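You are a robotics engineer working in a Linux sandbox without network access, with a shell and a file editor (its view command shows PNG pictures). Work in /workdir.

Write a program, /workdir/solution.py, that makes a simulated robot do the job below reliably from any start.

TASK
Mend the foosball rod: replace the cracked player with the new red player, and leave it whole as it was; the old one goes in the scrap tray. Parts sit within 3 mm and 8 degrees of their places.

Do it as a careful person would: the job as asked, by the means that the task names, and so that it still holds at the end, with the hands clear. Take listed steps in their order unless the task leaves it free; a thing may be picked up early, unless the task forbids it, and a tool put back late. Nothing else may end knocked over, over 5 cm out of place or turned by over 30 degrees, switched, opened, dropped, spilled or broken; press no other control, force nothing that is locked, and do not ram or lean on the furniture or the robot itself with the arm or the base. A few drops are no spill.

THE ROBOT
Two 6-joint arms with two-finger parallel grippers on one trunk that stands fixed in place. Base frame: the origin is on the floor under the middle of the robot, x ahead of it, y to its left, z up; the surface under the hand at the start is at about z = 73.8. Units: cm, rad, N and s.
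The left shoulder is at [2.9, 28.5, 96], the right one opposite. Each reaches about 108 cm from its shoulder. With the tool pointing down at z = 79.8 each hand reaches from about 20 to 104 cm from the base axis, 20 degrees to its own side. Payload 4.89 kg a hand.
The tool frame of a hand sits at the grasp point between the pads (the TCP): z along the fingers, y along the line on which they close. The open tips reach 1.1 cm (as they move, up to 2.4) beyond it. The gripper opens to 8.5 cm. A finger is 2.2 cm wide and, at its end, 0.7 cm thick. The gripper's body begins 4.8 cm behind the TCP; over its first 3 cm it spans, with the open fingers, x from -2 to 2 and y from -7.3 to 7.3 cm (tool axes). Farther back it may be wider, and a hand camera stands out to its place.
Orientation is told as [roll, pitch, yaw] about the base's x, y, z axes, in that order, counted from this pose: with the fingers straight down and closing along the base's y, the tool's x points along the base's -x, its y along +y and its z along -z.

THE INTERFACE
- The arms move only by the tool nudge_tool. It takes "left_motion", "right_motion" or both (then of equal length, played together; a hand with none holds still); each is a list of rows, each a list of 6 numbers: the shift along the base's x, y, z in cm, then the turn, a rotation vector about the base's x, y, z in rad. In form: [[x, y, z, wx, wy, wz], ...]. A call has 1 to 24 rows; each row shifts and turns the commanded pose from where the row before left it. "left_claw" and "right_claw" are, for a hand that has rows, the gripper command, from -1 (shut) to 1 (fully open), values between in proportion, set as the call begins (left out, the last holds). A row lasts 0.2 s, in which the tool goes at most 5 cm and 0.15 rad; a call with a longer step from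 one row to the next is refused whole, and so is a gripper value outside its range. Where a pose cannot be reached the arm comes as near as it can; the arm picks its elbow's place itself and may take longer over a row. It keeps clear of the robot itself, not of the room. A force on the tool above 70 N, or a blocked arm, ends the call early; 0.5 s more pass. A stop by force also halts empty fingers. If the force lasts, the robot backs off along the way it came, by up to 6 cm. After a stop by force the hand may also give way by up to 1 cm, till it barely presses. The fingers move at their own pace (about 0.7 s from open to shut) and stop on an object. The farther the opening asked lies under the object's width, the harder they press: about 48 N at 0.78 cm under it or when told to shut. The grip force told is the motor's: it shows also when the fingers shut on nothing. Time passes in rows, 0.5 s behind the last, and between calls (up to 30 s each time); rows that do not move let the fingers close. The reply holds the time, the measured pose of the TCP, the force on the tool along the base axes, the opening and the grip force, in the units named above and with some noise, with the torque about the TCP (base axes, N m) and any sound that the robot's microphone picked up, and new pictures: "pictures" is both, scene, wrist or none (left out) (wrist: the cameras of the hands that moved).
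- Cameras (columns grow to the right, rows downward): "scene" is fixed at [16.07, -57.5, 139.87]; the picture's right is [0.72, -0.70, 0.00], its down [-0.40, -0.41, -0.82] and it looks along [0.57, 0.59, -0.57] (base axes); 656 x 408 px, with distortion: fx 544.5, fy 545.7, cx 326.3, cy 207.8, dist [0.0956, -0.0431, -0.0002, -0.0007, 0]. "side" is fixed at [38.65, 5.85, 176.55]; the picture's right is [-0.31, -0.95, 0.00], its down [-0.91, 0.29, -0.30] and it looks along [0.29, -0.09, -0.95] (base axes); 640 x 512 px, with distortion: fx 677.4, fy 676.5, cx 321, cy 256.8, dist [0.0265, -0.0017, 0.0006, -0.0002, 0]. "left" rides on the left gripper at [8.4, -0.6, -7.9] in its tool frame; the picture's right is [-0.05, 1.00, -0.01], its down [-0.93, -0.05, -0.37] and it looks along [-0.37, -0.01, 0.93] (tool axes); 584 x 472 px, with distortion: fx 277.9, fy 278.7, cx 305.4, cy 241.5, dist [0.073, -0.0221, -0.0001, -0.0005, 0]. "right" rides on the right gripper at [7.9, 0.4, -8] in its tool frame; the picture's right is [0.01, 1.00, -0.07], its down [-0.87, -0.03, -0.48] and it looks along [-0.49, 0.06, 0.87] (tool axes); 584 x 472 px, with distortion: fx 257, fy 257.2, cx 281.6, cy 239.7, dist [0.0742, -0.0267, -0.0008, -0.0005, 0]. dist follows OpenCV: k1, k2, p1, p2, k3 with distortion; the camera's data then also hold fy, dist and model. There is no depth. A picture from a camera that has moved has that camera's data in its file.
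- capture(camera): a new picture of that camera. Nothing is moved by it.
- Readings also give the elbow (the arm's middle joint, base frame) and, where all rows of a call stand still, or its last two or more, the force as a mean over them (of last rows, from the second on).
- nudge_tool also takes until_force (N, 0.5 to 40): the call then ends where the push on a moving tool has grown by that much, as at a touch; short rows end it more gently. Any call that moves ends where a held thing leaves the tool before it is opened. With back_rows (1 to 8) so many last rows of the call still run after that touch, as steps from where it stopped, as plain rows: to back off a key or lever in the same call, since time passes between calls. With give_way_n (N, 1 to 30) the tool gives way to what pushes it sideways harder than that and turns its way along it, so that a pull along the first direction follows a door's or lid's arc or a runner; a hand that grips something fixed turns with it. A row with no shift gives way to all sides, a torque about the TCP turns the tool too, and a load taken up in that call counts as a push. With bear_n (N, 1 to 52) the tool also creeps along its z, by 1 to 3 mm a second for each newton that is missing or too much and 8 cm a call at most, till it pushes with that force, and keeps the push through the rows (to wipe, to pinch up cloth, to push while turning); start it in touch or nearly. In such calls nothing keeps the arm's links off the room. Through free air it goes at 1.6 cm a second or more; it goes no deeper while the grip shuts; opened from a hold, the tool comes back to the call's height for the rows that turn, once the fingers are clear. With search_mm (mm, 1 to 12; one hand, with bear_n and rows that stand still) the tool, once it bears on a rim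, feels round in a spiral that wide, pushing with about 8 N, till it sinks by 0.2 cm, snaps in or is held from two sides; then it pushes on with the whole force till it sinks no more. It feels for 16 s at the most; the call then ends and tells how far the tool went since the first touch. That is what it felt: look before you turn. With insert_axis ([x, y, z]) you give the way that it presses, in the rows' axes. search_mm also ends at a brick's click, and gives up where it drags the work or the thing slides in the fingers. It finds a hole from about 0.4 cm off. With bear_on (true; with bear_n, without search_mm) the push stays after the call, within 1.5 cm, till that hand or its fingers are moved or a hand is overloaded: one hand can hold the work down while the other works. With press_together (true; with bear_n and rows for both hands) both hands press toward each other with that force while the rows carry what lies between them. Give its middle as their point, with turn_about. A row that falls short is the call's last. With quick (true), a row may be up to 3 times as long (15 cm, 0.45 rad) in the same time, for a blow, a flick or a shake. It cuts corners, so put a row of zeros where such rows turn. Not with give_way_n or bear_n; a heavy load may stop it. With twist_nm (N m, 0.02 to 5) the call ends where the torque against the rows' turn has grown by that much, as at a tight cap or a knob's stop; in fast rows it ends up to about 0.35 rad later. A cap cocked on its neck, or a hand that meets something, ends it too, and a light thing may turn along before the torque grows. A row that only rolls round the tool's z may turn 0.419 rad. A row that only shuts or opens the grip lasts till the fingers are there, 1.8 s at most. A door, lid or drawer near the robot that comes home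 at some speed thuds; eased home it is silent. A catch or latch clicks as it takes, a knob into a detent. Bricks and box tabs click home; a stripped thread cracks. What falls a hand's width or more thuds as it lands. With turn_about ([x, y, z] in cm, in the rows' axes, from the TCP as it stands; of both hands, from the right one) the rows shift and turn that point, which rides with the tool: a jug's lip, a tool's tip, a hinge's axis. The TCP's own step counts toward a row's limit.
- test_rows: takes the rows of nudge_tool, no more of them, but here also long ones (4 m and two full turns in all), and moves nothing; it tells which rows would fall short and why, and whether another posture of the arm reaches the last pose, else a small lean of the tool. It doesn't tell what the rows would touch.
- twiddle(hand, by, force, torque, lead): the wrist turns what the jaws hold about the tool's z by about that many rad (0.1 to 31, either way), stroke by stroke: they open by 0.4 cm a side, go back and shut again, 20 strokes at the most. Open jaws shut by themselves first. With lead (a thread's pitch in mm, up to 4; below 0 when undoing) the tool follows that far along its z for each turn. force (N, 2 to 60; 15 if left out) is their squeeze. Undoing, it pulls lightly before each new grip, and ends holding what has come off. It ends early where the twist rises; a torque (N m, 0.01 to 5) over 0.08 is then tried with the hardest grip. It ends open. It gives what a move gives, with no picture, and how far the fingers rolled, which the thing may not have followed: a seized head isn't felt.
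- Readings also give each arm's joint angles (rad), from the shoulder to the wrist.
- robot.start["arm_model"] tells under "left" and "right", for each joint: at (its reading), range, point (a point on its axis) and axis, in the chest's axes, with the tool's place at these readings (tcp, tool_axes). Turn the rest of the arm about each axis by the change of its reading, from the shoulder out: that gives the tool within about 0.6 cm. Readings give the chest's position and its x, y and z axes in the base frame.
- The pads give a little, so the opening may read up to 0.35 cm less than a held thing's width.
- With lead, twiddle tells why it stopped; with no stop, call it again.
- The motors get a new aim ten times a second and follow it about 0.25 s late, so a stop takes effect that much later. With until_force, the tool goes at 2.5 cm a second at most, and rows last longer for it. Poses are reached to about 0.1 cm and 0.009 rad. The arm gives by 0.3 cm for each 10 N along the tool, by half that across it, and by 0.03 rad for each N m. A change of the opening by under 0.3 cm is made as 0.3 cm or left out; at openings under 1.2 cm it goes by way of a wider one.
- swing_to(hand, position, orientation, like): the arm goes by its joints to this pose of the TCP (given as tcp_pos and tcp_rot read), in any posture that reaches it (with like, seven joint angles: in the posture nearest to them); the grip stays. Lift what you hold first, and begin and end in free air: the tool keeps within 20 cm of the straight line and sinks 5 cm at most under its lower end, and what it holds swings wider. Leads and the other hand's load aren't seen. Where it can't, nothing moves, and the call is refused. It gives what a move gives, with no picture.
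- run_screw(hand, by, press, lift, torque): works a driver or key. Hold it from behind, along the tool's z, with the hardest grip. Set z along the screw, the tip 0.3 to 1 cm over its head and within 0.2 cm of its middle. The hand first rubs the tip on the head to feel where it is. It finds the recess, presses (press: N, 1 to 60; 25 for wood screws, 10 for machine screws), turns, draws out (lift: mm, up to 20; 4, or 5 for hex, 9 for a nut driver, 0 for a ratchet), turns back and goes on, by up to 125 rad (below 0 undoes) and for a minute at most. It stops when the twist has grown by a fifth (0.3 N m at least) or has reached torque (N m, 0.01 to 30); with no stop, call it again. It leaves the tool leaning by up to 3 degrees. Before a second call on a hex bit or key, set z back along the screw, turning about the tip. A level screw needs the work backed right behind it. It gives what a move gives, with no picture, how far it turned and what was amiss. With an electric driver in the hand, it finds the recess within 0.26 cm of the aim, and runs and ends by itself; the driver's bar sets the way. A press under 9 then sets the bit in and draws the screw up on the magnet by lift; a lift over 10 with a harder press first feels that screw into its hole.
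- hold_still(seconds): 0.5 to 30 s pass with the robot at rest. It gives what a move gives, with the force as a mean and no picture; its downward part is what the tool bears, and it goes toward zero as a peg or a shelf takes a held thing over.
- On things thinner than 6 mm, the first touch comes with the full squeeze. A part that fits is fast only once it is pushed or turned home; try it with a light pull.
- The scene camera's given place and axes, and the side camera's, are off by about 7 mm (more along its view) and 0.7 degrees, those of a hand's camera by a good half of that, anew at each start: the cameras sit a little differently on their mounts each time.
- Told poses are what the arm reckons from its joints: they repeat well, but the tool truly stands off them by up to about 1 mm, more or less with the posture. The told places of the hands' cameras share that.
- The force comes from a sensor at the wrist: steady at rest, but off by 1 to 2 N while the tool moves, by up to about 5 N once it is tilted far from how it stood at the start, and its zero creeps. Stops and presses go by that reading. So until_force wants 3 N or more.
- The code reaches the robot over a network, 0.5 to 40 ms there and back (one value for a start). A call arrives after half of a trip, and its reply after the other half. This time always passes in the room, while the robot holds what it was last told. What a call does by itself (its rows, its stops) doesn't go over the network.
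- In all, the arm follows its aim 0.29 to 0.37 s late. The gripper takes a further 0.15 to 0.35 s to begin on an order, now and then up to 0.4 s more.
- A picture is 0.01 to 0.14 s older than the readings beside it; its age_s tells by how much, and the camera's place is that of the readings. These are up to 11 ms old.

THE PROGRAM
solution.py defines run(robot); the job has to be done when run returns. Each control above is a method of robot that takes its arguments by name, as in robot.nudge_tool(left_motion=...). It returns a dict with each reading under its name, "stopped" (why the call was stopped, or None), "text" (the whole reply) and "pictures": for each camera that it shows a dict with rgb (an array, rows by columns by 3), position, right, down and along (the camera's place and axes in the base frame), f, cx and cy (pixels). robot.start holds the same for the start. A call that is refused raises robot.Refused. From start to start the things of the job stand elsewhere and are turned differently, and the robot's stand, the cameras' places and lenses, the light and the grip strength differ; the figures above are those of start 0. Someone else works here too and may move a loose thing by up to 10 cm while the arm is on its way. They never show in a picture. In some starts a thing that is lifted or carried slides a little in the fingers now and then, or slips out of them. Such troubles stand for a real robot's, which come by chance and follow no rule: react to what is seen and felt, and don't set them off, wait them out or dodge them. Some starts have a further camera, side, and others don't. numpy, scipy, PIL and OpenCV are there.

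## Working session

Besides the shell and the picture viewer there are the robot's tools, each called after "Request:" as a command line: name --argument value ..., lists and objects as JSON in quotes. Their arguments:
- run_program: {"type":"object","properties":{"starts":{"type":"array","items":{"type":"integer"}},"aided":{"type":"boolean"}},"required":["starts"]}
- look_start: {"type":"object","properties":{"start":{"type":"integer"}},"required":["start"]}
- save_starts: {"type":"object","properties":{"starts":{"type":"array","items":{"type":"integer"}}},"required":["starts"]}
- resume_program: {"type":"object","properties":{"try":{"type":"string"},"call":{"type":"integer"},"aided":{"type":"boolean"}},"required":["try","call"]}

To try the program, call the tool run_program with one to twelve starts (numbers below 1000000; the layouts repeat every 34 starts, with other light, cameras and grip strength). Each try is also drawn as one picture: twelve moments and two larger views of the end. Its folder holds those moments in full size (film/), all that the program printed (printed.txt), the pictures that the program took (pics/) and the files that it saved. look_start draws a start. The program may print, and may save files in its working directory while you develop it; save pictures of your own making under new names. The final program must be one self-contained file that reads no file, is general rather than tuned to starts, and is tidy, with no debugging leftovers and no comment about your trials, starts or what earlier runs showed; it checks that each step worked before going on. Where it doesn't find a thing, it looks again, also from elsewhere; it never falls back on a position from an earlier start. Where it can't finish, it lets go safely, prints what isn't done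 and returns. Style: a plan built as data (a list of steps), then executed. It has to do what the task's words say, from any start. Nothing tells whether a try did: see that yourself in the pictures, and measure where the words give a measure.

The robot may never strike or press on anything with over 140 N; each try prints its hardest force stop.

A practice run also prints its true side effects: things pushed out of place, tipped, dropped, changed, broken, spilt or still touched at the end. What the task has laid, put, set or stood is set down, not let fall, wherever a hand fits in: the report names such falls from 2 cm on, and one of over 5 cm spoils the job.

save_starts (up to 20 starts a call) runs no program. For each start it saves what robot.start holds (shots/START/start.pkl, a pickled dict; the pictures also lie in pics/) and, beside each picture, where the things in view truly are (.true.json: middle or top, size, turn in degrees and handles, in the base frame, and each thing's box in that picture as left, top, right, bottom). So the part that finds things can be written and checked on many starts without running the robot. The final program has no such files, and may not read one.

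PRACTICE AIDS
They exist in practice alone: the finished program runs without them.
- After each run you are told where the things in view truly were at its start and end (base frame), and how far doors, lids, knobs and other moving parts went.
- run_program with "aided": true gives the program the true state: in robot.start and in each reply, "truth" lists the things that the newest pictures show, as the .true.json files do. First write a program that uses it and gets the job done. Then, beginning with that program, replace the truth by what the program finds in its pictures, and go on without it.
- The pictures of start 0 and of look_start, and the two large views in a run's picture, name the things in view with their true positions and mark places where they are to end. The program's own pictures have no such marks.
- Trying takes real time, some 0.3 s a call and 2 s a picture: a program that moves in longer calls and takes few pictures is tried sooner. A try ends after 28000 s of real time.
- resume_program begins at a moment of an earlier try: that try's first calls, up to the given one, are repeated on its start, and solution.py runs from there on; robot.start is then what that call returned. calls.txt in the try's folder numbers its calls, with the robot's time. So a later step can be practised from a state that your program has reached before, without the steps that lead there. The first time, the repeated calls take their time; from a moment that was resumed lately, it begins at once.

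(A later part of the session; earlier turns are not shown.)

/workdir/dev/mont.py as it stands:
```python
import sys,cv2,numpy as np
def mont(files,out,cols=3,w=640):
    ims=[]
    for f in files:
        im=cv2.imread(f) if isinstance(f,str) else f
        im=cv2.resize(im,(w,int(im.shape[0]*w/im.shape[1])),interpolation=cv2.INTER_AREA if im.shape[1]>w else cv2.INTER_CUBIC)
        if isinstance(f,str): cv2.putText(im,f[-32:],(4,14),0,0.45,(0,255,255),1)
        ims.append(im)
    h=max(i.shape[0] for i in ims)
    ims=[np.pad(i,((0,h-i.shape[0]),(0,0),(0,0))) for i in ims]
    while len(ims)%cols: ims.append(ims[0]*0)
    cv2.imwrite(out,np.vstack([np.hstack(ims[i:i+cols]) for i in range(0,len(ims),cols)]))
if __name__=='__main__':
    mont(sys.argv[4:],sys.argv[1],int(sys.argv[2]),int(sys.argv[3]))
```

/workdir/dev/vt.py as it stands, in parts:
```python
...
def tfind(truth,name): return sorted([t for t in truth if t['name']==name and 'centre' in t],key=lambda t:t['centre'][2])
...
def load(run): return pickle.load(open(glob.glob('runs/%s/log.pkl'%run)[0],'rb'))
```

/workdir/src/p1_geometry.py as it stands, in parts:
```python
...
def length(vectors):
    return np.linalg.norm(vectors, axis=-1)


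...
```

Request:
run_program --starts '[0,3,7,12,13,17,22,26,29,31]' --aided true

```text
start 0: the program ran to its end; ended at 349 s after 182 calls; force stops 0; side effects: none; picture: runs/008_start0/film.png
truly, at the start (base frame, cm): rubber bumper middle [69.5, -5.9, 78.1], turned -97.0 degrees; red player middle [69.4, -7.2, 79.9], turned -97.0 degrees; white spacer middle [69.5, -5.9, 82.7], turned -97.0 degrees; red player middle [57.9, -18.8, 74.8], turned -166.0 degrees; white spacer middle [69.5, -5.9, 88.3], turned -97.0 degrees; red player middle [69.4, -7.2, 91.1], turned -97.0 degrees; rubber bumper middle [69.5, -5.9, 93.0], turned -97.0 degrees; black rod grip middle [69.5, -5.9, 98.9], turned -97.0 degrees; cracked player middle [69.4, -7.2, 85.5], turned -97.0 degrees; scrap tray top [75.3, 17.8, 74.2], turned -108.0 degrees; scrap tray middle [75.3, 17.8, 75.2], turned -108.0 degrees
truly, at the end (base frame, cm): rubber bumper middle [69.5, -5.9, 78.1], turned -97.0 degrees; red player middle [69.4, -7.2, 79.9], turned -97.0 degrees; white spacer middle [69.5, -5.9, 82.7], turned -97.0 degrees; red player middle [69.4, -7.1, 85.5], turned -97.0 degrees; white spacer middle [69.5, -5.9, 88.3], turned -97.0 degrees; red player middle [69.4, -7.2, 91.1], turned -97.0 degrees; rubber bumper middle [60.2, -31.9, 74.7], turned -169.0 degrees; black rod grip middle [62.0, 7.1, 77.5], turned -97.0 degrees; cracked player middle [74.9, 17.8, 75.2], turned -157.0 degrees; scrap tray top [75.3, 17.8, 74.2], turned -108.0 degrees; red bumper cap middle [60.2, -47.5, 74.8], turned -62.0 degrees; kicker ring middle [73.3, -50.8, 76.4], turned -80.0 degrees; drilled oak block middle [73.8, -52.9, 74.7], turned -80.0 degrees; foosball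 leaflet middle [85.3, -20.9, 87.0], turned -99.0 degrees; orange bumper lamp middle [74.8, -58.6, 75.9], turned -80.0 degrees
                                                                                                                                                                                                                                                                                                                                                                                                                                                                                                                                                                                                                                                                                                                                                                                                                                                                                                                                                                                                                                                                                                                                                                                                                                                                                                                                                                                                                                                                                                                                                                                                                                                                                                                                                                                                                                                                                                                                                                                                                                                                                                                                                                                                                                                                                                                                                                 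                                                                                                                                                                                                                                 .

start 3: the program ran to its end; ended at 366 s after 193 calls; force stops 0; side effects: none; picture: runs/008_start3/film.png
truly, at the start (base frame, cm): rubber bumper middle [74.9, 25.8, 78.6], turned -94.0 degrees; red player middle [74.8, 24.6, 80.5], turned -94.0 degrees; white spacer middle [74.9, 25.8, 83.3], turned -94.0 degrees; red player middle [86.9, 22.1, 75.3], turned 70.0 degrees; white spacer middle [74.9, 25.8, 88.9], turned -94.0 degrees; red player middle [74.8, 24.5, 91.6], turned -94.0 degrees; rubber bumper middle [74.9, 25.8, 93.5], turned -94.0 degrees; black rod grip middle [74.9, 25.8, 99.5], turned -94.0 degrees; cracked player middle [74.8, 24.5, 86.1], turned -94.0 degrees; scrap tray top [79.4, 50.1, 74.7], turned -75.0 degrees; scrap tray middle [79.4, 50.1, 75.7], turned -75.0 degrees; red bumper cap middle [66.9, -17.3, 75.3], turned -118.0 degrees; skirt spring middle [52.5, -26.0, 74.7], turned -55.0 degrees
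truly, at the end (base frame, cm): rubber bumper middle [74.9, 25.8, 78.6], turned -94.0 degrees; red player middle [74.9, 24.6, 80.5], turned -94.0 degrees; white spacer middle [74.9, 25.8, 83.3], turned -94.0 degrees; red player middle [74.9, 24.6, 86.1], turned -94.0 degrees; white spacer middle [74.9, 25.8, 88.9], turned -95.0 degrees; red player middle [74.9, 24.6, 91.6], turned -93.0 degrees; rubber bumper middle [65.7, 44.0, 75.2], turned -153.0 degrees; black rod grip middle [73.9, 10.8, 78.0], turned -94.0 degrees; cracked player middle [79.1, 49.6, 75.7], turned -94.0 degrees; scrap tray top [79.4, 50.1, 74.7], turned -75.0 degrees; scrap tray middle [79.4, 50.1, 75.7], turned -75.0 degrees
                                                                                                                                                                                                                                                                                                                                                                                                                                                                                                                                                                                                                                                                                                                                                                                                                                                                                                                                                                                                                                                                                                                                                                                                                                                                                                                                                                                                                                                                                                                                                                                                                                                                                                                                                         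                                                                                                                                                                                                                                                                                                                                                                                                                                                                                                                                                                                                                                                                                                                                                                                                                                         .

start 7: the program ran to its end; ended at 466 s after 224 calls; force stops 0; side effects: none; picture: runs/008_start7/film.png
truly, at the start (base frame, cm): rubber bumper middle [72.7, -17.2, 79.0], turned -80.0 degrees; red player middle [72.9, -18.4, 80.8], turned -80.0 degrees; white spacer middle [72.7, -17.2, 83.6], turned -80.0 degrees; red player middle [81.2, -28.7, 75.7], turned 3.0 degrees; white spacer middle [72.7, -17.2, 89.2], turned -80.0 degrees; red player middle [72.9, -18.5, 92.0], turned -80.0 degrees; rubber bumper middle [72.7, -17.2, 93.9], turned -80.0 degrees; black rod grip middle [72.7, -17.2, 99.8], turned -80.0 degrees; cracked player middle [72.9, -18.5, 86.4], turned -80.0 degrees; scrap tray top [71.6, 7.5, 75.1], turned -97.0 degrees
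truly, at the end (base frame, cm): rubber bumper middle [72.7, -17.2, 79.0], turned -81.0 degrees; red player middle [72.9, -18.5, 80.8], turned -81.0 degrees; white spacer middle [72.7, -17.2, 83.6], turned -81.0 degrees; red player middle [73.1, -18.4, 86.4], turned -75.0 degrees; white spacer middle [72.8, -17.2, 89.2], turned -71.0 degrees; red player middle [61.8, -36.8, 75.5], turned -50.0 degrees; rubber bumper middle [67.3, -4.1, 75.8], turned 64.0 degrees; black rod grip middle [74.8, -23.8, 76.0], turned -180.0 degrees; cracked player middle [71.3, 7.1, 76.1], turned -110.0 degrees; scrap tray top [71.6, 7.5, 75.1], turned -97.0 degrees; yellow bumper skirt middle [68.0, -61.2, 75.5], turned -79.0 degrees; red bumper cap middle [79.4, -60.1, 75.7], turned -73.0 degrees; kicker ring middle [90.0, -60.4, 77.3], turned -69.0 degrees; white bumper body middle [81.1, -67.8, 76.2], turned -116.0 degrees; drilled oak block middle [90.9, -62.4, 75.6], turned -69.0 degrees; skirt spring middle [61.9, -76.0, 75.1], turned -39.0 degrees
                                                                                                                                                                                                                                                                                                                                                                                                                                                                                                                                                                                                                                                                                                                                                                                                                                                                                                                                                                                                                                                                                                                                                                                                                                                                                                                                                                                                   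                                                                                                                                                                                                                                                                                                                                                                                                                                                                                                                                                                                                                                                                                                                                                                                                                                                                                                                                                                                                                                                                                                                                                                                               .

start 12: the program ran to its end; ended at 374 s after 158 calls; force stops 0; side effects: none; picture: runs/008_start12/film.png
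truly, at the start (base frame, cm): rubber bumper middle [83.9, -20.1, 77.7], turned -129.0 degrees; red player middle [83.1, -21.1, 79.6], turned -129.0 degrees; white spacer middle [83.9, -20.1, 82.4], turned -129.0 degrees; red player middle [76.7, -15.0, 74.4], turned 4.0 degrees; white spacer middle [83.9, -20.1, 87.9], turned -129.0 degrees; red player middle [83.1, -21.1, 90.7], turned -129.0 degrees; rubber bumper middle [83.9, -20.1, 92.6], turned -129.0 degrees; black rod grip middle [83.9, -20.1, 98.5], turned -129.0 degrees; cracked player middle [83.1, -21.1, 85.1], turned -129.0 degrees; scrap tray top [103.0, 0.2, 73.8], turned -123.0 degrees; red bumper cap middle [54.8, -53.4, 74.4], turned -129.0 degrees; yellow bumper skirt middle [45.1, -44.0, 74.2], turned -143.0 degrees; kicker ring middle [67.3, -64.9, 76.0], turned 179.0 degrees; orange bumper lamp middle [59.3, -64.8, 75.5], turned 179.0 degrees
truly, at the end (base frame, cm): rubber bumper middle [83.9, -20.1, 77.7], turned -129.0 degrees; red player middle [83.1, -21.1, 79.6], turned -129.0 degrees; white spacer middle [83.9, -20.1, 82.4], turned -129.0 degrees; red player middle [76.7, -15.0, 74.4], turned 4.0 degrees; white spacer middle [75.9, -44.4, 75.2], turned -158.0 degrees; red player middle [61.8, -33.1, 74.4], turned 171.0 degrees; rubber bumper middle [86.2, -2.7, 74.3], turned -159.0 degrees; black rod grip middle [74.6, -31.7, 77.1], turned -128.0 degrees; cracked player middle [98.2, 10.5, 74.4], turned -158.0 degrees; scrap tray top [103.0, 0.2, 73.8], turned -123.0 degrees; scrap tray middle [103.0, 0.2, 74.8], turned -123.0 degrees; valve plunger middle [122.3, 19.3, 75.8], turned -142.0 degrees; plunger rest middle [123.1, 19.9, 74.5], turned -142.0 degrees; white bumper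 body middle [46.4, -59.6, 74.9], turned -106.0 degrees; skirt spring middle [42.4, -54.3, 73.8], turned -87.0 degrees; pinball playfield piece middle [31.5, -74.7, 76.9], turned -82.0 degrees
                                                                                                                                                                                                                                                                                                                                                                                                                                                                                                                                                                                                                                                                                                                                                                                                                                                                                                                                                                                                                                                                                                                                                                                                                                                                                                                                                                                                                                                                                                                                                                                                                                                                                                                                                                                                                                                                                                                                                                                                                                                                                                                                                                                                                                                                                               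                                                                                                                                                                                                                                                                                                   .

start 13: the program ran to its end; ended at 370 s after 196 calls; force stops 0; side effects: none; picture: runs/008_start13/film.png
truly, at the start (base frame, cm): rubber bumper middle [73.9, -3.7, 78.7], turned -84.0 degrees; red player middle [74.1, -5.0, 80.6], turned -84.0 degrees; white spacer middle [73.9, -3.7, 83.4], turned -84.0 degrees; red player middle [91.5, -19.6, 75.4], turned 91.0 degrees; white spacer middle [73.9, -3.7, 89.0], turned -84.0 degrees; red player middle [74.1, -5.0, 91.7], turned -84.0 degrees; rubber bumper middle [73.9, -3.8, 93.6], turned -84.0 degrees; black rod grip middle [73.9, -3.7, 99.6], turned -84.0 degrees; cracked player middle [74.1, -5.0, 86.2], turned -84.0 degrees; scrap tray top [76.8, 24.8, 74.8], turned -67.0 degrees
truly, at the end (base frame, cm): rubber bumper middle [73.9, -3.7, 78.7], turned -84.0 degrees; red player middle [74.1, -5.0, 80.6], turned -84.0 degrees; white spacer middle [73.9, -3.7, 83.4], turned -84.0 degrees; red player middle [74.1, -5.0, 86.2], turned -83.0 degrees; white spacer middle [74.0, -3.7, 89.0], turned -86.0 degrees; red player middle [74.1, -5.0, 91.7], turned -84.0 degrees; rubber bumper middle [66.9, 10.5, 75.3], turned -99.0 degrees; black rod grip middle [75.3, -18.6, 78.1], turned -85.0 degrees; cracked player middle [76.7, 24.6, 75.8], turned -159.0 degrees; scrap tray top [76.8, 24.8, 74.8], turned -67.0 degrees; scrap tray middle [76.8, 24.8, 75.8], turned -67.0 degrees; valve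 plunger middle [79.9, 49.4, 76.8], turned -100.0 degrees; foosball leaflet middle [107.2, -10.5, 87.7], turned -81.0 degrees
                                                                                                                                                                                                                                                                                                                                                                                                                                                                                                                                                                                                                                                                                                                                                                                                                                                                                                                                                                                                                                                                                                                                                                                                                                                                                                                                                                                                                                                                                                                                                                                                                                                                                                                                                                                                                                                                                                                                                                                                                                                                                                                                                                                                                                                                                                                                                                  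                                                                                                                                                                                                                                .

start 17: the program ran to its end; ended at 355 s after 168 calls; force stops 0; side effects: none; picture: runs/008_start17/film.png
truly, at the start (base frame, cm): rubber bumper middle [70.7, 12.6, 78.6], turned -88.0 degrees; red player middle [70.8, 11.3, 80.5], turned -88.0 degrees; white spacer middle [70.7, 12.6, 83.3], turned -88.0 degrees; red player middle [60.4, 2.9, 75.3], turned 169.0 degrees; white spacer middle [70.7, 12.6, 88.9], turned -88.0 degrees; red player middle [70.8, 11.3, 91.6], turned -88.0 degrees; rubber bumper middle [70.7, 12.6, 93.6], turned -88.0 degrees; black rod grip middle [70.7, 12.6, 99.5], turned -88.0 degrees; cracked player middle [70.8, 11.3, 86.1], turned -88.0 degrees; scrap tray top [73.6, 35.8, 74.7], turned -103.0 degrees
truly, at the end (base frame, cm): rubber bumper middle [70.7, 12.6, 78.6], turned -88.0 degrees; red player middle [70.8, 11.3, 80.5], turned -88.0 degrees; white spacer middle [70.7, 12.6, 83.3], turned -88.0 degrees; red player middle [70.8, 11.4, 86.1], turned -88.0 degrees; white spacer middle [70.7, 12.6, 88.9], turned -89.0 degrees; red player middle [70.7, 11.3, 91.6], turned -89.0 degrees; rubber bumper middle [70.7, 12.6, 93.6], turned -82.0 degrees; black rod grip middle [75.0, 3.8, 75.6], turned -128.0 degrees; cracked player middle [73.5, 35.8, 75.7], turned -118.0 degrees; scrap tray top [73.6, 35.8, 74.7], turned -103.0 degrees; foosball leaflet middle [91.6, -5.7, 87.6], turned -78.0 degrees; red bumper cap middle [71.9, -31.7, 75.3], turned -107.0 degrees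; yellow bumper skirt middle [60.1, -34.3, 75.2], turned -141.0 degrees; kicker ring middle [85.8, -37.5, 76.9], turned -88.0 degrees; scrap tray middle [73.6, 35.8, 75.7], turned -103.0 degrees; drilled oak block middle [86.0, -39.7, 75.2], turned -88.0 degrees
                                                                                                                                                                                                                                                                                                                                                                                                                                                                                                                                                                                                                                                                                                                                                                                                                                                                                                                                                                                                                                                                                                                                                                                                                                                                                                                                                                                                                                                                                                                                                                                                                                                                                                                                                                                                                                                                                                                                                                                                                                                                                                                                                                                                                         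                                                                                                                                                                                                                                                                                                                                                                         .

start 22: the program ran to its end; ended at 376 s after 200 calls; force stops 0; side effects: none; picture: runs/008_start22/film.png
truly, at the start (base frame, cm): rubber bumper middle [86.9, -12.9, 78.7], turned -88.0 degrees; red player middle [86.9, -14.2, 80.6], turned -88.0 degrees; white spacer middle [86.9, -13.0, 83.4], turned -88.0 degrees; red player middle [77.2, -17.8, 75.4], turned -29.0 degrees; white spacer middle [86.9, -13.0, 88.9], turned -88.0 degrees; red player middle [86.9, -14.3, 91.7], turned -88.0 degrees; rubber bumper middle [86.9, -13.0, 93.6], turned -88.0 degrees; black rod grip middle [86.9, -12.9, 99.5], turned -88.0 degrees; cracked player middle [86.9, -14.2, 86.1], turned -88.0 degrees; scrap tray top [87.4, 13.8, 74.8], turned -76.0 degrees
truly, at the end (base frame, cm): rubber bumper middle [86.9, -12.9, 78.7], turned -88.0 degrees; red player middle [86.9, -14.2, 80.6], turned -88.0 degrees; white spacer middle [86.9, -13.0, 83.4], turned -88.0 degrees; red player middle [86.9, -14.2, 86.1], turned -88.0 degrees; white spacer middle [86.9, -12.9, 88.9], turned -88.0 degrees; red player middle [86.9, -14.2, 91.7], turned -88.0 degrees; rubber bumper middle [77.8, -1.4, 75.3], turned -91.0 degrees; black rod grip middle [90.3, -27.8, 78.1], turned -87.0 degrees; cracked player middle [87.3, 12.7, 75.8], turned -118.0 degrees; scrap tray top [87.4, 13.8, 74.8],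 turned -76.0 degrees; scrap tray middle [87.4, 13.8, 75.8], turned -76.0 degrees
                                                                                                                                                                                                                                                                                                                                                                                                                                                                                                                                                                                                                                                                                                                                                                                                                                                                                                                                                                                                                                                                                                                                                                                                                                                                                                                                                                                                                                                                                                                                                                                                                                                                                                                                                                                                                                                                                                                                                                                                                                                                                                                                                                                                                                                                                                                                                                                                              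                                                                                                                                                                                    .

start 26: the program ran to its end; ended at 295 s after 150 calls; force stops 0; side effects: none; picture: runs/008_start26/film.png
truly, at the start (base frame, cm): rubber bumper middle [67.1, -18.2, 77.8], turned -86.0 degrees; red player middle [67.2, -19.5, 79.7], turned -86.0 degrees; white spacer middle [67.1, -18.2, 82.5], turned -86.0 degrees; red player middle [73.8, -14.5, 74.5], turned 65.0 degrees; white spacer middle [67.1, -18.2, 88.0], turned -86.0 degrees; red player middle [67.2, -19.5, 90.8], turned -86.0 degrees; rubber bumper middle [67.1, -18.2, 92.7], turned -86.0 degrees; black rod grip middle [67.1, -18.2, 98.6], turned -86.0 degrees; cracked player middle [67.2, -19.5, 85.2], turned -86.0 degrees; scrap tray top [57.2, -15.5, 73.9], turned -78.0 degrees; scrap tray middle [57.2, -15.5, 74.9], turned -78.0 degrees
truly, at the end (base frame, cm): 
                                                                                                                                                                                                                                                                                                                                                                                                                                                                                                                                                                                                                                                                                                                                                                                                                                                                                                                                                                                                                                                                                                                                                                                                                                                                                                                                                                      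                                                                                                                                                                                                                                                                                                                                                                                                                                                                                                                                                                                                                                                                                                                                                                                                                                                                                                                                                                                                                                                                                                                                                                                                                            .

start 29: the program ran to its end; ended at 384 s after 195 calls; force stops 0; side effects: none; picture: runs/008_start29/film.png
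truly, at the start (base frame, cm): rubber bumper middle [64.4, -17.4, 78.9], turned -92.0 degrees; red player middle [64.4, -18.7, 80.8], turned -92.0 degrees; white spacer middle [64.4, -17.5, 83.6], turned -92.0 degrees; red player middle [66.3, -32.8, 75.6], turned -25.0 degrees; white spacer middle [64.4, -17.5, 89.1], turned -92.0 degrees; red player middle [64.4, -18.8, 91.9], turned -92.0 degrees; rubber bumper middle [64.4, -17.5, 93.8], turned -92.0 degrees; black rod grip middle [64.4, -17.4, 99.7], turned -92.0 degrees; cracked player middle [64.4, -18.7, 86.3], turned -92.0 degrees; scrap tray top [67.5, 6.9, 75.0], turned -78.0 degrees; scrap tray middle [67.5, 6.9, 76.0], turned -78.0 degrees
truly, at the end (base frame, cm): rubber bumper middle [64.4, -17.4, 78.9], turned -92.0 degrees; red player middle [64.4, -18.7, 80.8], turned -92.0 degrees; white spacer middle [64.4, -17.4, 83.6], turned -92.0 degrees; red player middle [64.4, -18.7, 86.3], turned -91.0 degrees; white spacer middle [64.5, -17.4, 89.2], turned -92.0 degrees; red player middle [64.4, -18.7, 91.9], turned -92.0 degrees; rubber bumper middle [54.7, -44.1, 75.5], turned 144.0 degrees; black rod grip middle [55.7, -5.2, 78.3], turned -91.0 degrees; cracked player middle [67.1, 6.5, 76.0], turned 118.0 degrees; scrap tray top [67.5, 6.9, 75.0], turned -78.0 degrees; yellow bumper skirt middle [47.2, -61.6, 75.4], turned -132.0 degrees; red bumper cap middle [57.9, -63.1, 75.6], turned -64.0 degrees; kicker ring middle [71.7, -61.7, 77.2], turned -108.0 degrees; drilled oak block middle [71.2, -63.9, 75.5], turned -108.0 degrees; skirt spring middle [50.3, -71.7, 75.0], turned -132.0 degrees; orange bumper lamp middle [69.4, -69.4, 76.7], turned -108.0 degrees
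                                                                                                                                                                                                                                                                                                                                                                                                                                                                                                                                                                                                                                                                                                                                                                                                                                                                                                                                                                                                                                                                                                                                                                                                                                                                                                                                                                                                                                                                                                                                                                                                                                                                                                                                                                                                                                                                                                                                                                                                                                                                                                                                                                                                                                                                                                                                                                                                                                                                                                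                                                                                                  .

start 31: the program ran to its end; ended at 74 s after 31 calls; force stops 0; side effects: rod grip on the floor; picture: runs/008_start31/film.png
truly, at the start (base frame, cm): rubber bumper middle [81.6, -14.7, 77.6], turned -76.0 degrees; red player middle [81.9, -16.0, 79.5], turned -76.0 degrees; white spacer middle [81.6, -14.7, 82.3], turned -76.0 degrees; red player middle [88.5, -33.7, 74.3], turned -35.0 degrees; white spacer middle [81.7, -14.8, 87.9], turned -76.0 degrees; red player middle [82.0, -16.0, 90.7], turned -76.0 degrees; rubber bumper middle [81.7, -14.8, 92.6], turned -76.0 degrees; black rod grip middle [81.6, -14.7, 98.5], turned -76.0 degrees; cracked player middle [82.0, -16.0, 85.1], turned -76.0 degrees; scrap tray top [81.4, 9.4, 73.7], turned -79.0 degrees
truly, at the end (base frame, cm): rubber bumper middle [81.6, -14.7, 77.6], turned -76.0 degrees; red player middle [81.9, -16.0, 79.5], turned -76.0 degrees; white spacer middle [81.6, -14.7, 82.3], turned -76.0 degrees; red player middle [88.5, -33.7, 74.3], turned -35.0 degrees; white spacer middle [81.7, -14.8, 87.9], turned -76.0 degrees; red player middle [82.0, -16.0, 90.7], turned -76.0 degrees; rubber bumper middle [81.7, -14.8, 92.6], turned -76.0 degrees; black rod grip middle [33.0, -70.8, 0.6], turned 94.0 degrees; cracked player middle [82.0, -16.0, 85.1], turned -76.0 degrees; scrap tray top [81.4, 9.4, 73.7], turned -79.0 degrees; scrap tray middle [81.4, 9.4, 74.7], turned -79.0 degrees; foosball leaflet middle [106.6, -18.7, 86.6], turned -66.0 degrees
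                                                                                                                                                                                                                                                                                                                                                                                                                                                                                                                                                                                                                                                                                                                                                                                                                                                                                                                                                                                                                                                                                                                                                                                                                                                                                                                                                                                                                                                                                                                                                                                                                                                                                                                                                                                                                                                                                                                                                                                                                                                                                                                                                                                                                                                                                                                                                                                                                                                                                                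                                                                                                  .
```

```bash
cd /workdir && cat > dev/sm.sh <<'E'
for d in "$@"; do echo -n "== ${d#runs/}: "; grep -E "SETBACK|CRASH|Error|GiveUp|not done|short|FINAL|SCATTER|LOST|^cpu" $d/printed.txt | sed -e 's/SETBACK [^:]*: the/!/; s/SETBACK [^:]*:/!/; s/ player//; s/  */ /g; s/ out of the fingers//' | uniq -c | sed 's/^ *1 //; s/^ *//' | tr '\n' ';' | cut -c1-900; echo; done
E
cat > dev/sh.sh <<'E'
# show log lines compactly: sh.sh run pattern before after [max]
grep -m${5:-1} -E -B$3 -A$4 "$2" runs/$1/printed.txt | grep -v "rating" | sed -e "s/stopped in row \([0-9]*\) ([a-z ]*): the/stop\1/; s/force on the tool changed.*/F/; s/'until_force'/uf/; s/follow<//; s/, /,/g; s/  */ /g" | cut -c1-${6:-150}
E
bash dev/sm.sh runs/008_*; bash dev/sh.sh 008_start31 "slipped" 5 1;  bash dev/sh.sh 008_start0 "SETBACK put back the bumper" 12 1
```

```text
== 008_start0: 2  short 0.06;short -0.02;6 ! jaws did not close on the bumper;cpu 33;

== 008_start12: 2 ! truly moved;! cracked was not found;! truly moved;2 ! cracked was not found;cpu 105;

== 008_start13: short 0.02;short 0.03;short 0.04;6 ! jaws did not close on the bumper;cpu 36;

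== 008_start17: short -0.02;short 0.06;short 0.03;short 0.01;short 0.13;FINAL [('rubber bu', -0.1, -0.0, 4.2, -88.0), ('red playe', -0.0, -1.3, 6.1, -88.0), ('white spa', -0.1, -0.0, 8.9, -88.0), ('red playe', -0.0, -1.2, 11.7, -88.0), ('white spa', -0.1, -0.0, 14.5, -89.0), ('red playe', -0.1, -1.3, 17.2, -89.0), ('rubber bu', -0.1, -0.0, 19.2, -82.0), ('black rod', -0.1, -0.0, 25.1, -89.0)];CRASH ring handling of the above exception, another exception occurred:;cpu 28;

== 008_start22: short -0.00;2  short 0.02;6 ! jaws did not close on the bumper;cpu 35;

== 008_start26: short 0.04;! spacer slipped;! truly moved;CRASH aceback (most recent call last):;raise GiveUp(f"no hand can move the {part.name} from where it is");<run_path>.GiveUp: no hand can move the spacer from where it is;cpu 36;

== 008_start29: short 0.06;short 0.00;short 0.03;6 ! jaws did not close on the bumper;cpu 35;

== 008_start3: short 0.06;short 0.02;short 0.01;3 ! jaws did not close on the bumper;! truly moved;2 ! jaws did not close on the bumper;cpu 33;

== 008_start31: ! grip slipped;CRASH line 1480, in run;raise GiveUp(f"no hand can move the {part.name} from where it is");<run_path>.GiveUp: no hand can move the grip from where it is;cpu 25;

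== 008_start7: ! truly moved;short 0.03;short 0.04;short 0.03;short -0.04;short 0.07;FINAL [('rubber bu', -0.0, -0.0, 4.4, -81.0), ('red playe', 0.2, -1.3, 6.3, -81.0), ('white spa', -0.0, -0.0, 9.1, -81.0), ('red playe', 0.4, -1.2, 11.9, -75.0), ('white spa', -0.0, -0.0, 14.7, -71.0), ('red playe', 0.2, -1.3, 17.5, -84.0), ('rubber bu', -0.0, -0.0, 19.4, -65.0), ('black rod', -0.0, -0.0, 25.3, -80.0)];CRASH andling of the above exception, another exception occurred:;cpu 44;

 #18 53.8 r stay<close_in<grasp 3 [81.22,-14.83,100.43] F [0.9,1.8,-1.4] gap 2.52 
 #19 55.9 r shift<lift 7 [81.27,-14.84,102.46] F [0.8,0.2,-2.1] gap 2.52 ['heard: pop']
 #20 57.1 r shift<lift 3 [81.28,-14.88,104.95] F [1.6,-0.6,-2.2] gap 2.52 
CMP hold grip err [ 0.01 0.02 -0.16] yaw -77/-77 tilt 0/0
 #22 59.7 r go<set_down 12 [71.32,-5.92,87.43] F [1.2,-0.6,-1.3] gap 0.0 ['heard: thud','stop10 held thing left the tool; the commanded pose is now th
SETBACK take off the grip: the grip slipped out of the fingers
 #23 61.3 r stay<let_go<free_hand 2 [71.3,-5.91,87.41] F [1.9,-0.7,-1.1] gap 4.48 ['heard: thud,thud,thud']
 short -0.02
 #114 234.3 r stay<let_go<send_home 2 [69.41,-6.63,92.97] F [-0.2,1.6,0.4] gap 3.94 
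 #115 235.8 r shift<let_go<send_home 4 [69.13,-8.88,97.38] F [-0.1,1.7,0.4] gap 3.94 
done: put back the top player
PLAN bumper right True cost 1.5 w 2.3 [27. -7. 3. 90. 27.] [ 1. -0. 21. 180. 27.] cpu 0.2
 #116 240.3 r go<grasp 18 [57.3,-31.71,81.05] F [0.5,0.6,0.1] gap 4.45 
CMP confirm bumper err [ 0.07 0. -0.01] yaw 173/-172 tilt 0/0
 #118 241.4 r trim<close_in 2 [57.21,-31.64,81.06] F [0.5,0.5,-0.4] gap 4.45 
 #119 244.2 r shift<close_in<grasp 11 {uf: 6} [59.56,-31.84,76.67] F [0.2,0.6,-0.3] gap 4.45 
 #120 246.0 r stay<close_in<grasp 3 [59.54,-31.85,76.69] F [0.1,0.6,0.2] gap 1.79 
 #121 247.7 r stay<let_go<close_in 2 [59.54,-31.85,76.69] F [0.3,0.5,-0.3] gap 4.52 
 #122 249.1 r shift<let_go<close_in 4 [57.28,-31.53,81.11] F [0.6,0.4,-0.5] gap 4.52 
SETBACK put back the bumper: the jaws did not close on the bumper
 #123 252.8 r go<look_from 15 [59.14,8.46,109.85] F [0.3,0.1,-0.4] gap 8.5 
```

```bash
cd /workdir && bash dev/sh.sh 008_start26 "slipped" 4 1; grep -A30 -m1 slipped runs/008_start26/printed.txt | grep -E "rating|CMP" | cut -c1-120;  grep -B3 -m1 slipped runs/007_start26/printed.txt | cut -c1-150; echo; bash dev/sh.sh 008_start7 "truly" 3 0; echo;  bash dev/sh.sh 008_start7 "short" 9 2; echo; bash dev/sh.sh 008_start7 "done: put back the grip" 18 0;  echo; bash dev/sh.sh 008_start17 "done: put back the grip" 14 0; grep -h -A7 "PLAN bumper" runs/008_start{7,17}/printed.txt | grep "stay<close" | cut -c1-120; bash dev/sh.sh 008_start12 "truly" 12 0; grep -A30 CRASH runs/008_start7/printed.txt | tail -8 | cut -c1-200
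```

```text
 #105 215.9 r stay<close_in<grasp 3 [74.28,-44.83,76.56] F [-0.9,0.4,-0.5] gap 1.44 
 #106 217.3 r shift<lift 4 [74.29,-44.78,80.66] F [-1.1,0.7,-1.0] gap 1.44 
CMP hold spacer err [ 0.1 -0.05 -0.03] yaw -87/-86 tilt 0/0
 #108 219.7 r go<thread 14 [70.18,-24.67,102.07] F [-1.1,0.2,-1.0] gap 0.0 ['heard: thud','stop10 held thing left the tool; the commanded pose is now 
SETBACK put back the spacer: the spacer slipped out of the fingers
 #109 221.3 r stay<let_go<free_hand 2 [70.16,-24.66,102.07] F [-1.3,-0.1,-1.1] gap 4.44 
  rating 0.72 settle<sight_part<find_part [ 67.19 -21.05  75.27]
  rating 0.94 settle<sight_part<find_part [ 55.18 -30.38  74.22]
  rating 0.71 settle<sight_part<find_part [ 54.07 -21.05  75.62]
  rating 0.76 settle<sight_part<find_part [ 54.15 -19.83  74.57]
  rating 0.65 settle<sight_part<find_part [ 54.48 -30.51  75.27]
  rating 0.80 settle<sight_part<find_part [ 55.14 -30.41  74.22]
  rating 0.74 calibrate<engage<grasp [ 67.23 -18.19  73.47]
CMP confirm spacer err [ 0.04 -0.11  0.02] yaw -165/-75 tilt 90/90
CMP hold spacer err [ 0.03  0.03 -0.01] yaw -127/-74 tilt 90/90
CMP hold spacer err [-0.03 -0.02 -0.04] yaw 64/172 tilt 0/179
  #46 104.6 r shift<close_in<grasp 11 {'until_force': 6} [67.18, -17.46, 92.7] F [-1.3, 0.0, 0.9] gap 3.89 
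  #47 106.4 r stay<close_in<grasp 3  [67.15, -17.46, 92.7] F [-2.8, -0.3, 0.9] gap 1.73 
  #48 108.7 r shift<lift 10  [67.11, -17.48, 98.9] F [-0.6, -0.5, -2.6] gap 0.79 ['stopped in row 9 (right hand): the held thing left the tool; the co
SETBACK take off the top player: the top player slipped out of the fingers

PLAN new player right False cost 2.0 w 1.7 [ 13. 5. 3. 83. -10.] [ 3. -13. 3. 90. -10.] cpu 0.6
 #85 189.1 r go<grasp 23 [80.95,-28.68,82.29] F [0.2,-0.3,-0.1] gap 3.92 
CMP confirm new player err [ 0.61 5.94 -0.18] yaw 3/-1 tilt 0/0
SETBACK put on the new player: truly moved

 #111 230.7 r stay<close_in<grasp 3 [58.95,-22.51,77.17] F [1.7,-2.8,0.5] gap 1.73 
 #112 232.2 r shift<lift 4 [58.96,-22.53,81.17] F [1.9,-2.4,0.2] gap 1.73 
CMP hold new player err [-0.15 -0.01 -0.17] yaw 10/9 tilt 0/0
 #114 236.6 r go<thread 18 [72.53,-16.08,103.17] F [1.9,-1.0,-0.4] gap 1.73 
CMP hold new player err [ 0.03 0.03 -0.18] yaw -81/-81 tilt 0/0
 #116 237.7 r trim<thread 2 [72.53,-16.0,102.16] F [1.8,-0.9,-0.7] gap 1.73 
 #117 240.0 r shift<thread 8 {uf: 4} [72.51,-16.02,100.56] F [1.7,-0.7,-0.5] gap 1.73 
 #118 244.1 r lower<send_home<thread 17 {uf: 8} [72.55,-15.99,92.53] F [1.8,-1.0,-0.8] gap 1.73 
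 #119 247.8 r lower<send_home<thread 17 {uf: 8} [72.53,-15.98,87.95] F [1.9,-1.2,0.9] gap 1.73 ['stop16 F
 short 0.03
 #120 249.5 r stay<let_go<send_home 2 [72.53,-15.99,87.95] F [1.7,-1.0,-0.6] gap 3.92 
 #121 251.0 r shift<let_go<send_home 4 [71.93,-12.75,91.69] F [1.8,-1.2,-0.8] gap 3.92 

 #173 365.9 r go<thread 13 [72.23,-17.2,106.16] F [1.4,-1.5,-0.5] gap 2.52 
CMP hold grip err [ 0.05 -0.03 -0.24] yaw -80/-80 tilt 0/0
 #175 367.0 r trim<thread 2 [72.36,-17.24,105.43] F [1.3,-1.2,-0.4] gap 2.52 
 #176 368.1 r trim<thread 2 [72.28,-17.23,105.32] F [1.2,-1.4,0.0] gap 2.52 
 #177 370.4 r shift<thread 8 {uf: 4} [72.31,-17.25,103.84] F [2.0,-4.4,1.0] gap 2.52 
 #178 373.4 r lower<send_home<thread 13 {uf: 8} [72.29,-17.28,101.84] F [2.1,-1.9,1.4] gap 2.52 ['stop13 F
 short 0.07
 #179 375.1 r stay<send_home<thread 5 {'bear_n': 15} [72.31,-17.28,101.82] F [0.9,-2.5,14.9] gap 2.52 
 #180 376.8 r stay<send_home<thread 5 {'bear_n': 25} [72.31,-17.3,101.72] F [1.1,-4.8,24.1] gap 2.52 ['heard: snap']
 #181 378.5 r stay<send_home<thread 5 {'bear_n': 35} [72.31,-17.3,101.72] F [1.2,-5.3,35.1] gap 2.52 
 #182 380.2 r stay<send_home<thread 5 {'bear_n': 48} [72.31,-17.27,101.61] F [2.4,-5.6,45.7] gap 2.52 
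 #183 381.5 r stay<send_home<thread 3 [72.32,-17.27,101.61] F [2.4,-5.5,46.0] gap 2.52 
 #184 382.8 r send_home<thread 3 [72.32,-17.28,101.61] F [2.3,-5.6,44.8] gap 2.52 
 #185 384.1 r send_home<thread 3 [72.32,-17.28,101.6] F [2.4,-5.4,44.8] gap 2.52 
 #186 385.4 r send_home<thread 3 [72.32,-17.27,101.6] F [2.3,-5.6,44.5] gap 2.52 
 #187 386.6 r send_home<thread 3 [72.32,-17.27,101.6] F [3.1,-5.3,43.1] gap 2.52 
 #188 389.0 r stay<let_go<send_home 2 [72.32,-17.28,101.6] F [1.7,-1.7,0.1] gap 4.75 
 #189 390.5 r shift<let_go<send_home 4 [69.94,-17.65,103.6] F [1.8,-1.8,-0.3] gap 4.75 
done: put back the grip

 #143 307.0 l shift<thread 8 {uf: 4} [70.54,12.65,103.61] F [-1.0,-1.4,1.3] gap 2.53 
 #144 309.9 l lower<send_home<thread 12 {uf: 8} [70.56,12.64,101.78] F [-1.0,-1.5,2.6] gap 2.53 ['stop12 F
 short 0.13
 #145 311.6 l stay<send_home<thread 5 {'bear_n': 15} [70.54,12.62,101.77] F [-1.2,-1.0,14.1] gap 2.53 
 #146 313.3 l stay<send_home<thread 5 {'bear_n': 25} [70.56,12.64,101.65] F [0.6,0.9,23.0] gap 2.53 ['heard: snap']
 #147 315.0 l stay<send_home<thread 5 {'bear_n': 35} [70.56,12.64,101.65] F [-2.0,0.3,35.2] gap 2.53 
 #148 316.8 l stay<send_home<thread 5 {'bear_n': 48} [70.55,12.64,101.56] F [-2.3,1.9,46.0] gap 2.53 
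 #149 318.1 l stay<send_home<thread 3 [70.56,12.64,101.56] F [-2.2,2.1,46.2] gap 2.53 
 #150 319.4 l send_home<thread 3 [70.55,12.64,101.56] F [1.1,-0.2,44.6] gap 2.53 
 #151 320.7 l send_home<thread 3 [70.56,12.63,101.56] F [-2.3,1.6,44.9] gap 2.53 
 #152 322.0 l send_home<thread 3 [70.56,12.63,101.56] F [-2.1,2.0,44.9] gap 2.53 
 #153 323.3 l send_home<thread 3 [70.56,12.63,101.55] F [-2.2,1.7,42.6] gap 2.53 
 #154 325.7 l stay<let_go<send_home 2 [70.56,12.64,101.56] F [-0.8,-1.1,0.9] gap 4.77 
 #155 327.2 l shift<let_go<send_home 4 [68.14,12.56,103.63] F [-0.6,-1.4,0.5] gap 4.77 
done: put back the grip
  #41 98.6 r stay<close_in<grasp 3  [72.89, -17.89, 95.69] F [-0.8, -1.2, 1.0] gap 2.28 
  #155 319.7 r stay<close_in<grasp 3  [61.34, -7.17, 77.36] F [0.5, -2.3, 0.7] gap 1.96 
  #210 433.9 r stay<close_in<grasp 3  [72.82, -17.95, 95.66] F [0.5, -0.9, 0.8] gap 2.21 
  #32 79.1 l stay<close_in<grasp 3  [70.81, 13.31, 95.53] F [-0.4, -0.5, 0.8] gap 2.27 
  #121 265.9 l stay<close_in<grasp 3  [70.99, -10.98, 77.12] F [-1.2, -1.2, 1.7] gap 2.0 
 #76 180.5 r go<withdraw 13 [62.13,-26.79,98.72] F [-0.6,-0.6,-0.5] gap 3.93 
 #77 183.6 r go<withdraw 12 [38.05,-58.09,116.03] F [0.1,0.0,0.1] gap 3.93 
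 #78 189.1 l go<look_from 24 [65.7,-21.9,109.43] F [-0.5,0.2,-0.9] gap 8.52 
 #80 191.7 l go<look_from 9 [81.78,-1.75,109.36] F [0.6,-0.1,-0.6] gap 8.52 
 #82 194.9 l go<look_from 12 [67.51,-5.46,109.4] F [1.1,0.0,-0.4] gap 8.52 
 #84 197.4 l go<look_from 8 [79.68,-7.59,92.37] F [1.1,0.2,-1.0] gap 8.52 
 #86 200.6 l go<look_from 12 [78.12,-14.54,88.34] F [2.1,0.1,-2.1] gap 8.52 
 #88 203.6 l go<look_from 11 [73.55,-20.21,92.35] F [1.0,-0.5,-1.0] gap 8.52 
 #90 208.8 l go<grasp 18 [73.48,-0.08,87.24] F [-0.3,-0.3,-0.6] gap 3.87 
 #91 212.9 l go<grasp 17 [87.68,7.15,79.14] F [2.2,-1.6,-1.2] gap 3.87 
CMP confirm cracked player err [-6.78 -1.94 -0.02] yaw -159/-158 tilt 0/0
SETBACK scrap the cracked player: truly moved
    return self.nudge(np.c_[np.diff(poses[:, :3, 3], axis=0), turns.as_rotvec()], **options)
           ~~~~~~~~~~^^^^^^^^^^^^^^^^^^^^^^^^^^^^^^^^^^^^^^^^^^^^^^^^^^^^^^^^^^^^^^^^^^^^^^^
  File "solution.py", line 667, in nudge
    raise Setback(f"the {self.load.name} slipped out of the fingers")
<run_path>.Setback: the top player slipped out of the fingers

cpu 44
                                                                                                                                                                                                        
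```

```bash
cd /workdir && export OMP_NUM_THREADS=1 OPENBLAS_NUM_THREADS=1; cat > dev/t4.py <<'E'
from vt import *
L=load('008_start7')
for p in L:
    if p['n']>110 and p['n']<195: print(p['n'],p['who'][:18],p['load'],[(round(t['centre'][2]-p['stand'][2,3]),int(t['yaw'])) for t in p['truth'] if 'centre' in t and length(t['centre'][:2]-p['stand'][:2,3])<3 and t['centre'][2]-p['stand'][2,3]>10])
for r,n in (('008_start26','white spacer'),('008_start3','rubber bumper')):
  last=None
  for p in load(r):
    t=[(t['centre'],t['tilt']) for t in tfind(p['truth'],n) if length(t['centre'][:2]-p['stand'][:2,3])>3]
    if t and (last is None or length(np.subtract(t[0][0],last))>1): print(r,p['n'],t); last=t[0][0]
E
python3 dev/t4.py; bash dev/sh.sh 008_start7 "done: put back the spacer" 9 0;  bash dev/sh.sh 008_start7 "done: put back the top" 9 0; grep -A12 EXTRA runs/008_start17/printed.txt | tail -5 | cut -c1-150; tail -n 22 runs/008_start26/printed.txt | head -8| cut -c1-150
```

```text
113 check_hold<lift new player []
115 check_hold<thread new player [(27, -81)]
123 grasp<put_on None [(12, -81)]
127 check_hold<lift spacer [(12, -81)]
129 check_hold<thread spacer [(12, -81), (28, -77)]
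137 grasp<put_on None [(12, -74), (15, -69)]
143 check_hold<lift top player [(12, -74), (15, -69)]
145 check_hold<thread top player [(12, -74), (15, -69), (27, -81)]
152 grasp<put_on None [(12, -74), (15, -69), (17, -81)]
157 check_hold<lift bumper [(12, -74), (15, -69), (17, -81)]
159 check_hold<thread bumper [(12, -74), (15, -69), (17, -81), (27, -61)]
168 grasp<put_on None [(12, -75), (15, -71), (17, -84), (19, -65)]
172 check_hold<lift grip [(12, -75), (15, -71), (17, -84), (19, -65)]
174 check_hold<thread grip [(12, -75), (15, -71), (17, -84), (19, -65), (30, -80)]
192 look_from None [(12, -75), (15, -71), (17, -84), (19, -65), (25, -80)]
194 look_from None [(12, -75), (15, -71), (17, -84), (19, -65), (25, -80)]
008_start26 62 [([74.8, -44.7, 79.3], 1)]
008_start26 66 [([74.8, -44.7, 75.3], 0)]
008_start26 107 [([74.8, -44.7, 79.4], 0)]
008_start26 112 [([55.1, -30.3, 74.2], 90)]
008_start26 136 [([55.1, -30.4, 78.2], 90)]
008_start26 139 [([56.6, 8.3, 79.3], 179)]
008_start3 35 [([66.9, 38.5, 79.3], 0)]
008_start3 39 [([66.9, 38.4, 75.2], 0)]
008_start3 169 [([65.7, 44.0, 75.2], 0)]
 #128 265.6 r go<thread 14 [72.18,-16.96,103.58] F [1.3,-1.5,-0.2] gap 1.44 
CMP hold spacer err [ 0.07 -0.05 -0.15] yaw -80/-77 tilt 0/0
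 #130 266.8 r trim<thread 2 [72.25,-16.95,102.8] F [1.5,-1.8,0.2] gap 1.44 
 #131 269.3 r shift<thread 9 {uf: 4} [72.25,-16.97,101.14] F [1.4,-1.5,0.1] gap 1.44 
 #132 273.0 r lower<send_home<thread 15 {uf: 8} [72.27,-16.97,94.26] F [1.6,-1.9,-0.1] gap 1.44 
 #133 276.6 r lower<send_home<thread 15 {uf: 8} [72.24,-16.96,90.54] F [1.7,-1.5,0.7] gap 1.44 ['stop15 F
 short 0.04
 #134 278.3 r stay<let_go<send_home 2 [72.24,-16.96,90.54] F [1.7,-1.8,-0.3] gap 3.72 
 #135 279.8 r shift<let_go<send_home 4 [70.09,-16.12,94.9] F [1.7,-2.0,-0.4] gap 3.72 
done: put back the spacer
CMP hold top player err [-0.12 0.03 -0.11] yaw -50/-50 tilt 0/0
 #144 296.3 r go<thread 15 [72.57,-16.33,103.36] F [1.5,-1.0,-0.8] gap 1.73 
CMP hold top player err [ 0.02 0.07 -0.1 ] yaw -81/-81 tilt 0/1
 #146 297.4 r trim<thread 2 [72.56,-16.28,102.52] F [1.2,-0.8,-0.8] gap 1.73 
 #147 299.9 r shift<thread 9 {uf: 4} [72.57,-16.29,100.94] F [1.6,-0.9,-1.2] gap 1.73 
 #148 304.9 r lower<send_home<thread 23 {uf: 8} [72.57,-16.28,93.86] F [1.2,-0.5,1.1] gap 1.73 ['stop23 F
 short 0.03
 #149 306.4 r stay<let_go<send_home 2 [72.57,-16.29,93.86] F [1.1,-0.5,-0.6] gap 3.92 
 #150 307.9 r shift<let_go<send_home 4 [72.22,-14.07,98.29] F [1.2,-0.6,-0.4] gap 3.92 
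done: put back the top player
  #167 353.0 l follow<go 13  [71.02, -2.12, 87.93] F [0.1, -0.7, -0.3] gap 0.0 ['heard: thud', 'stopped in row 13 (left hand): the held thing left the
  #168 355.3 l follow<go 8  [70.98, -2.38, 87.27] F [-0.3, -1.1, 0.6] gap 0.0 
CRASH ring handling of the above exception, another exception occurred:

Traceback (most recent call last):
CRASH aceback (most recent call last):
  File "solution.py", line 1480, in run
    _run(_Spy(robot))
    ~~~~^^^^^^^^^^^^^
  File "solution.py", line 1419, in run
    action(mender, *arguments)
    ~~~~~~^^^^^^^^^^^^^^^^^^^^
  File "solution.py", line 1371, in put_on
```

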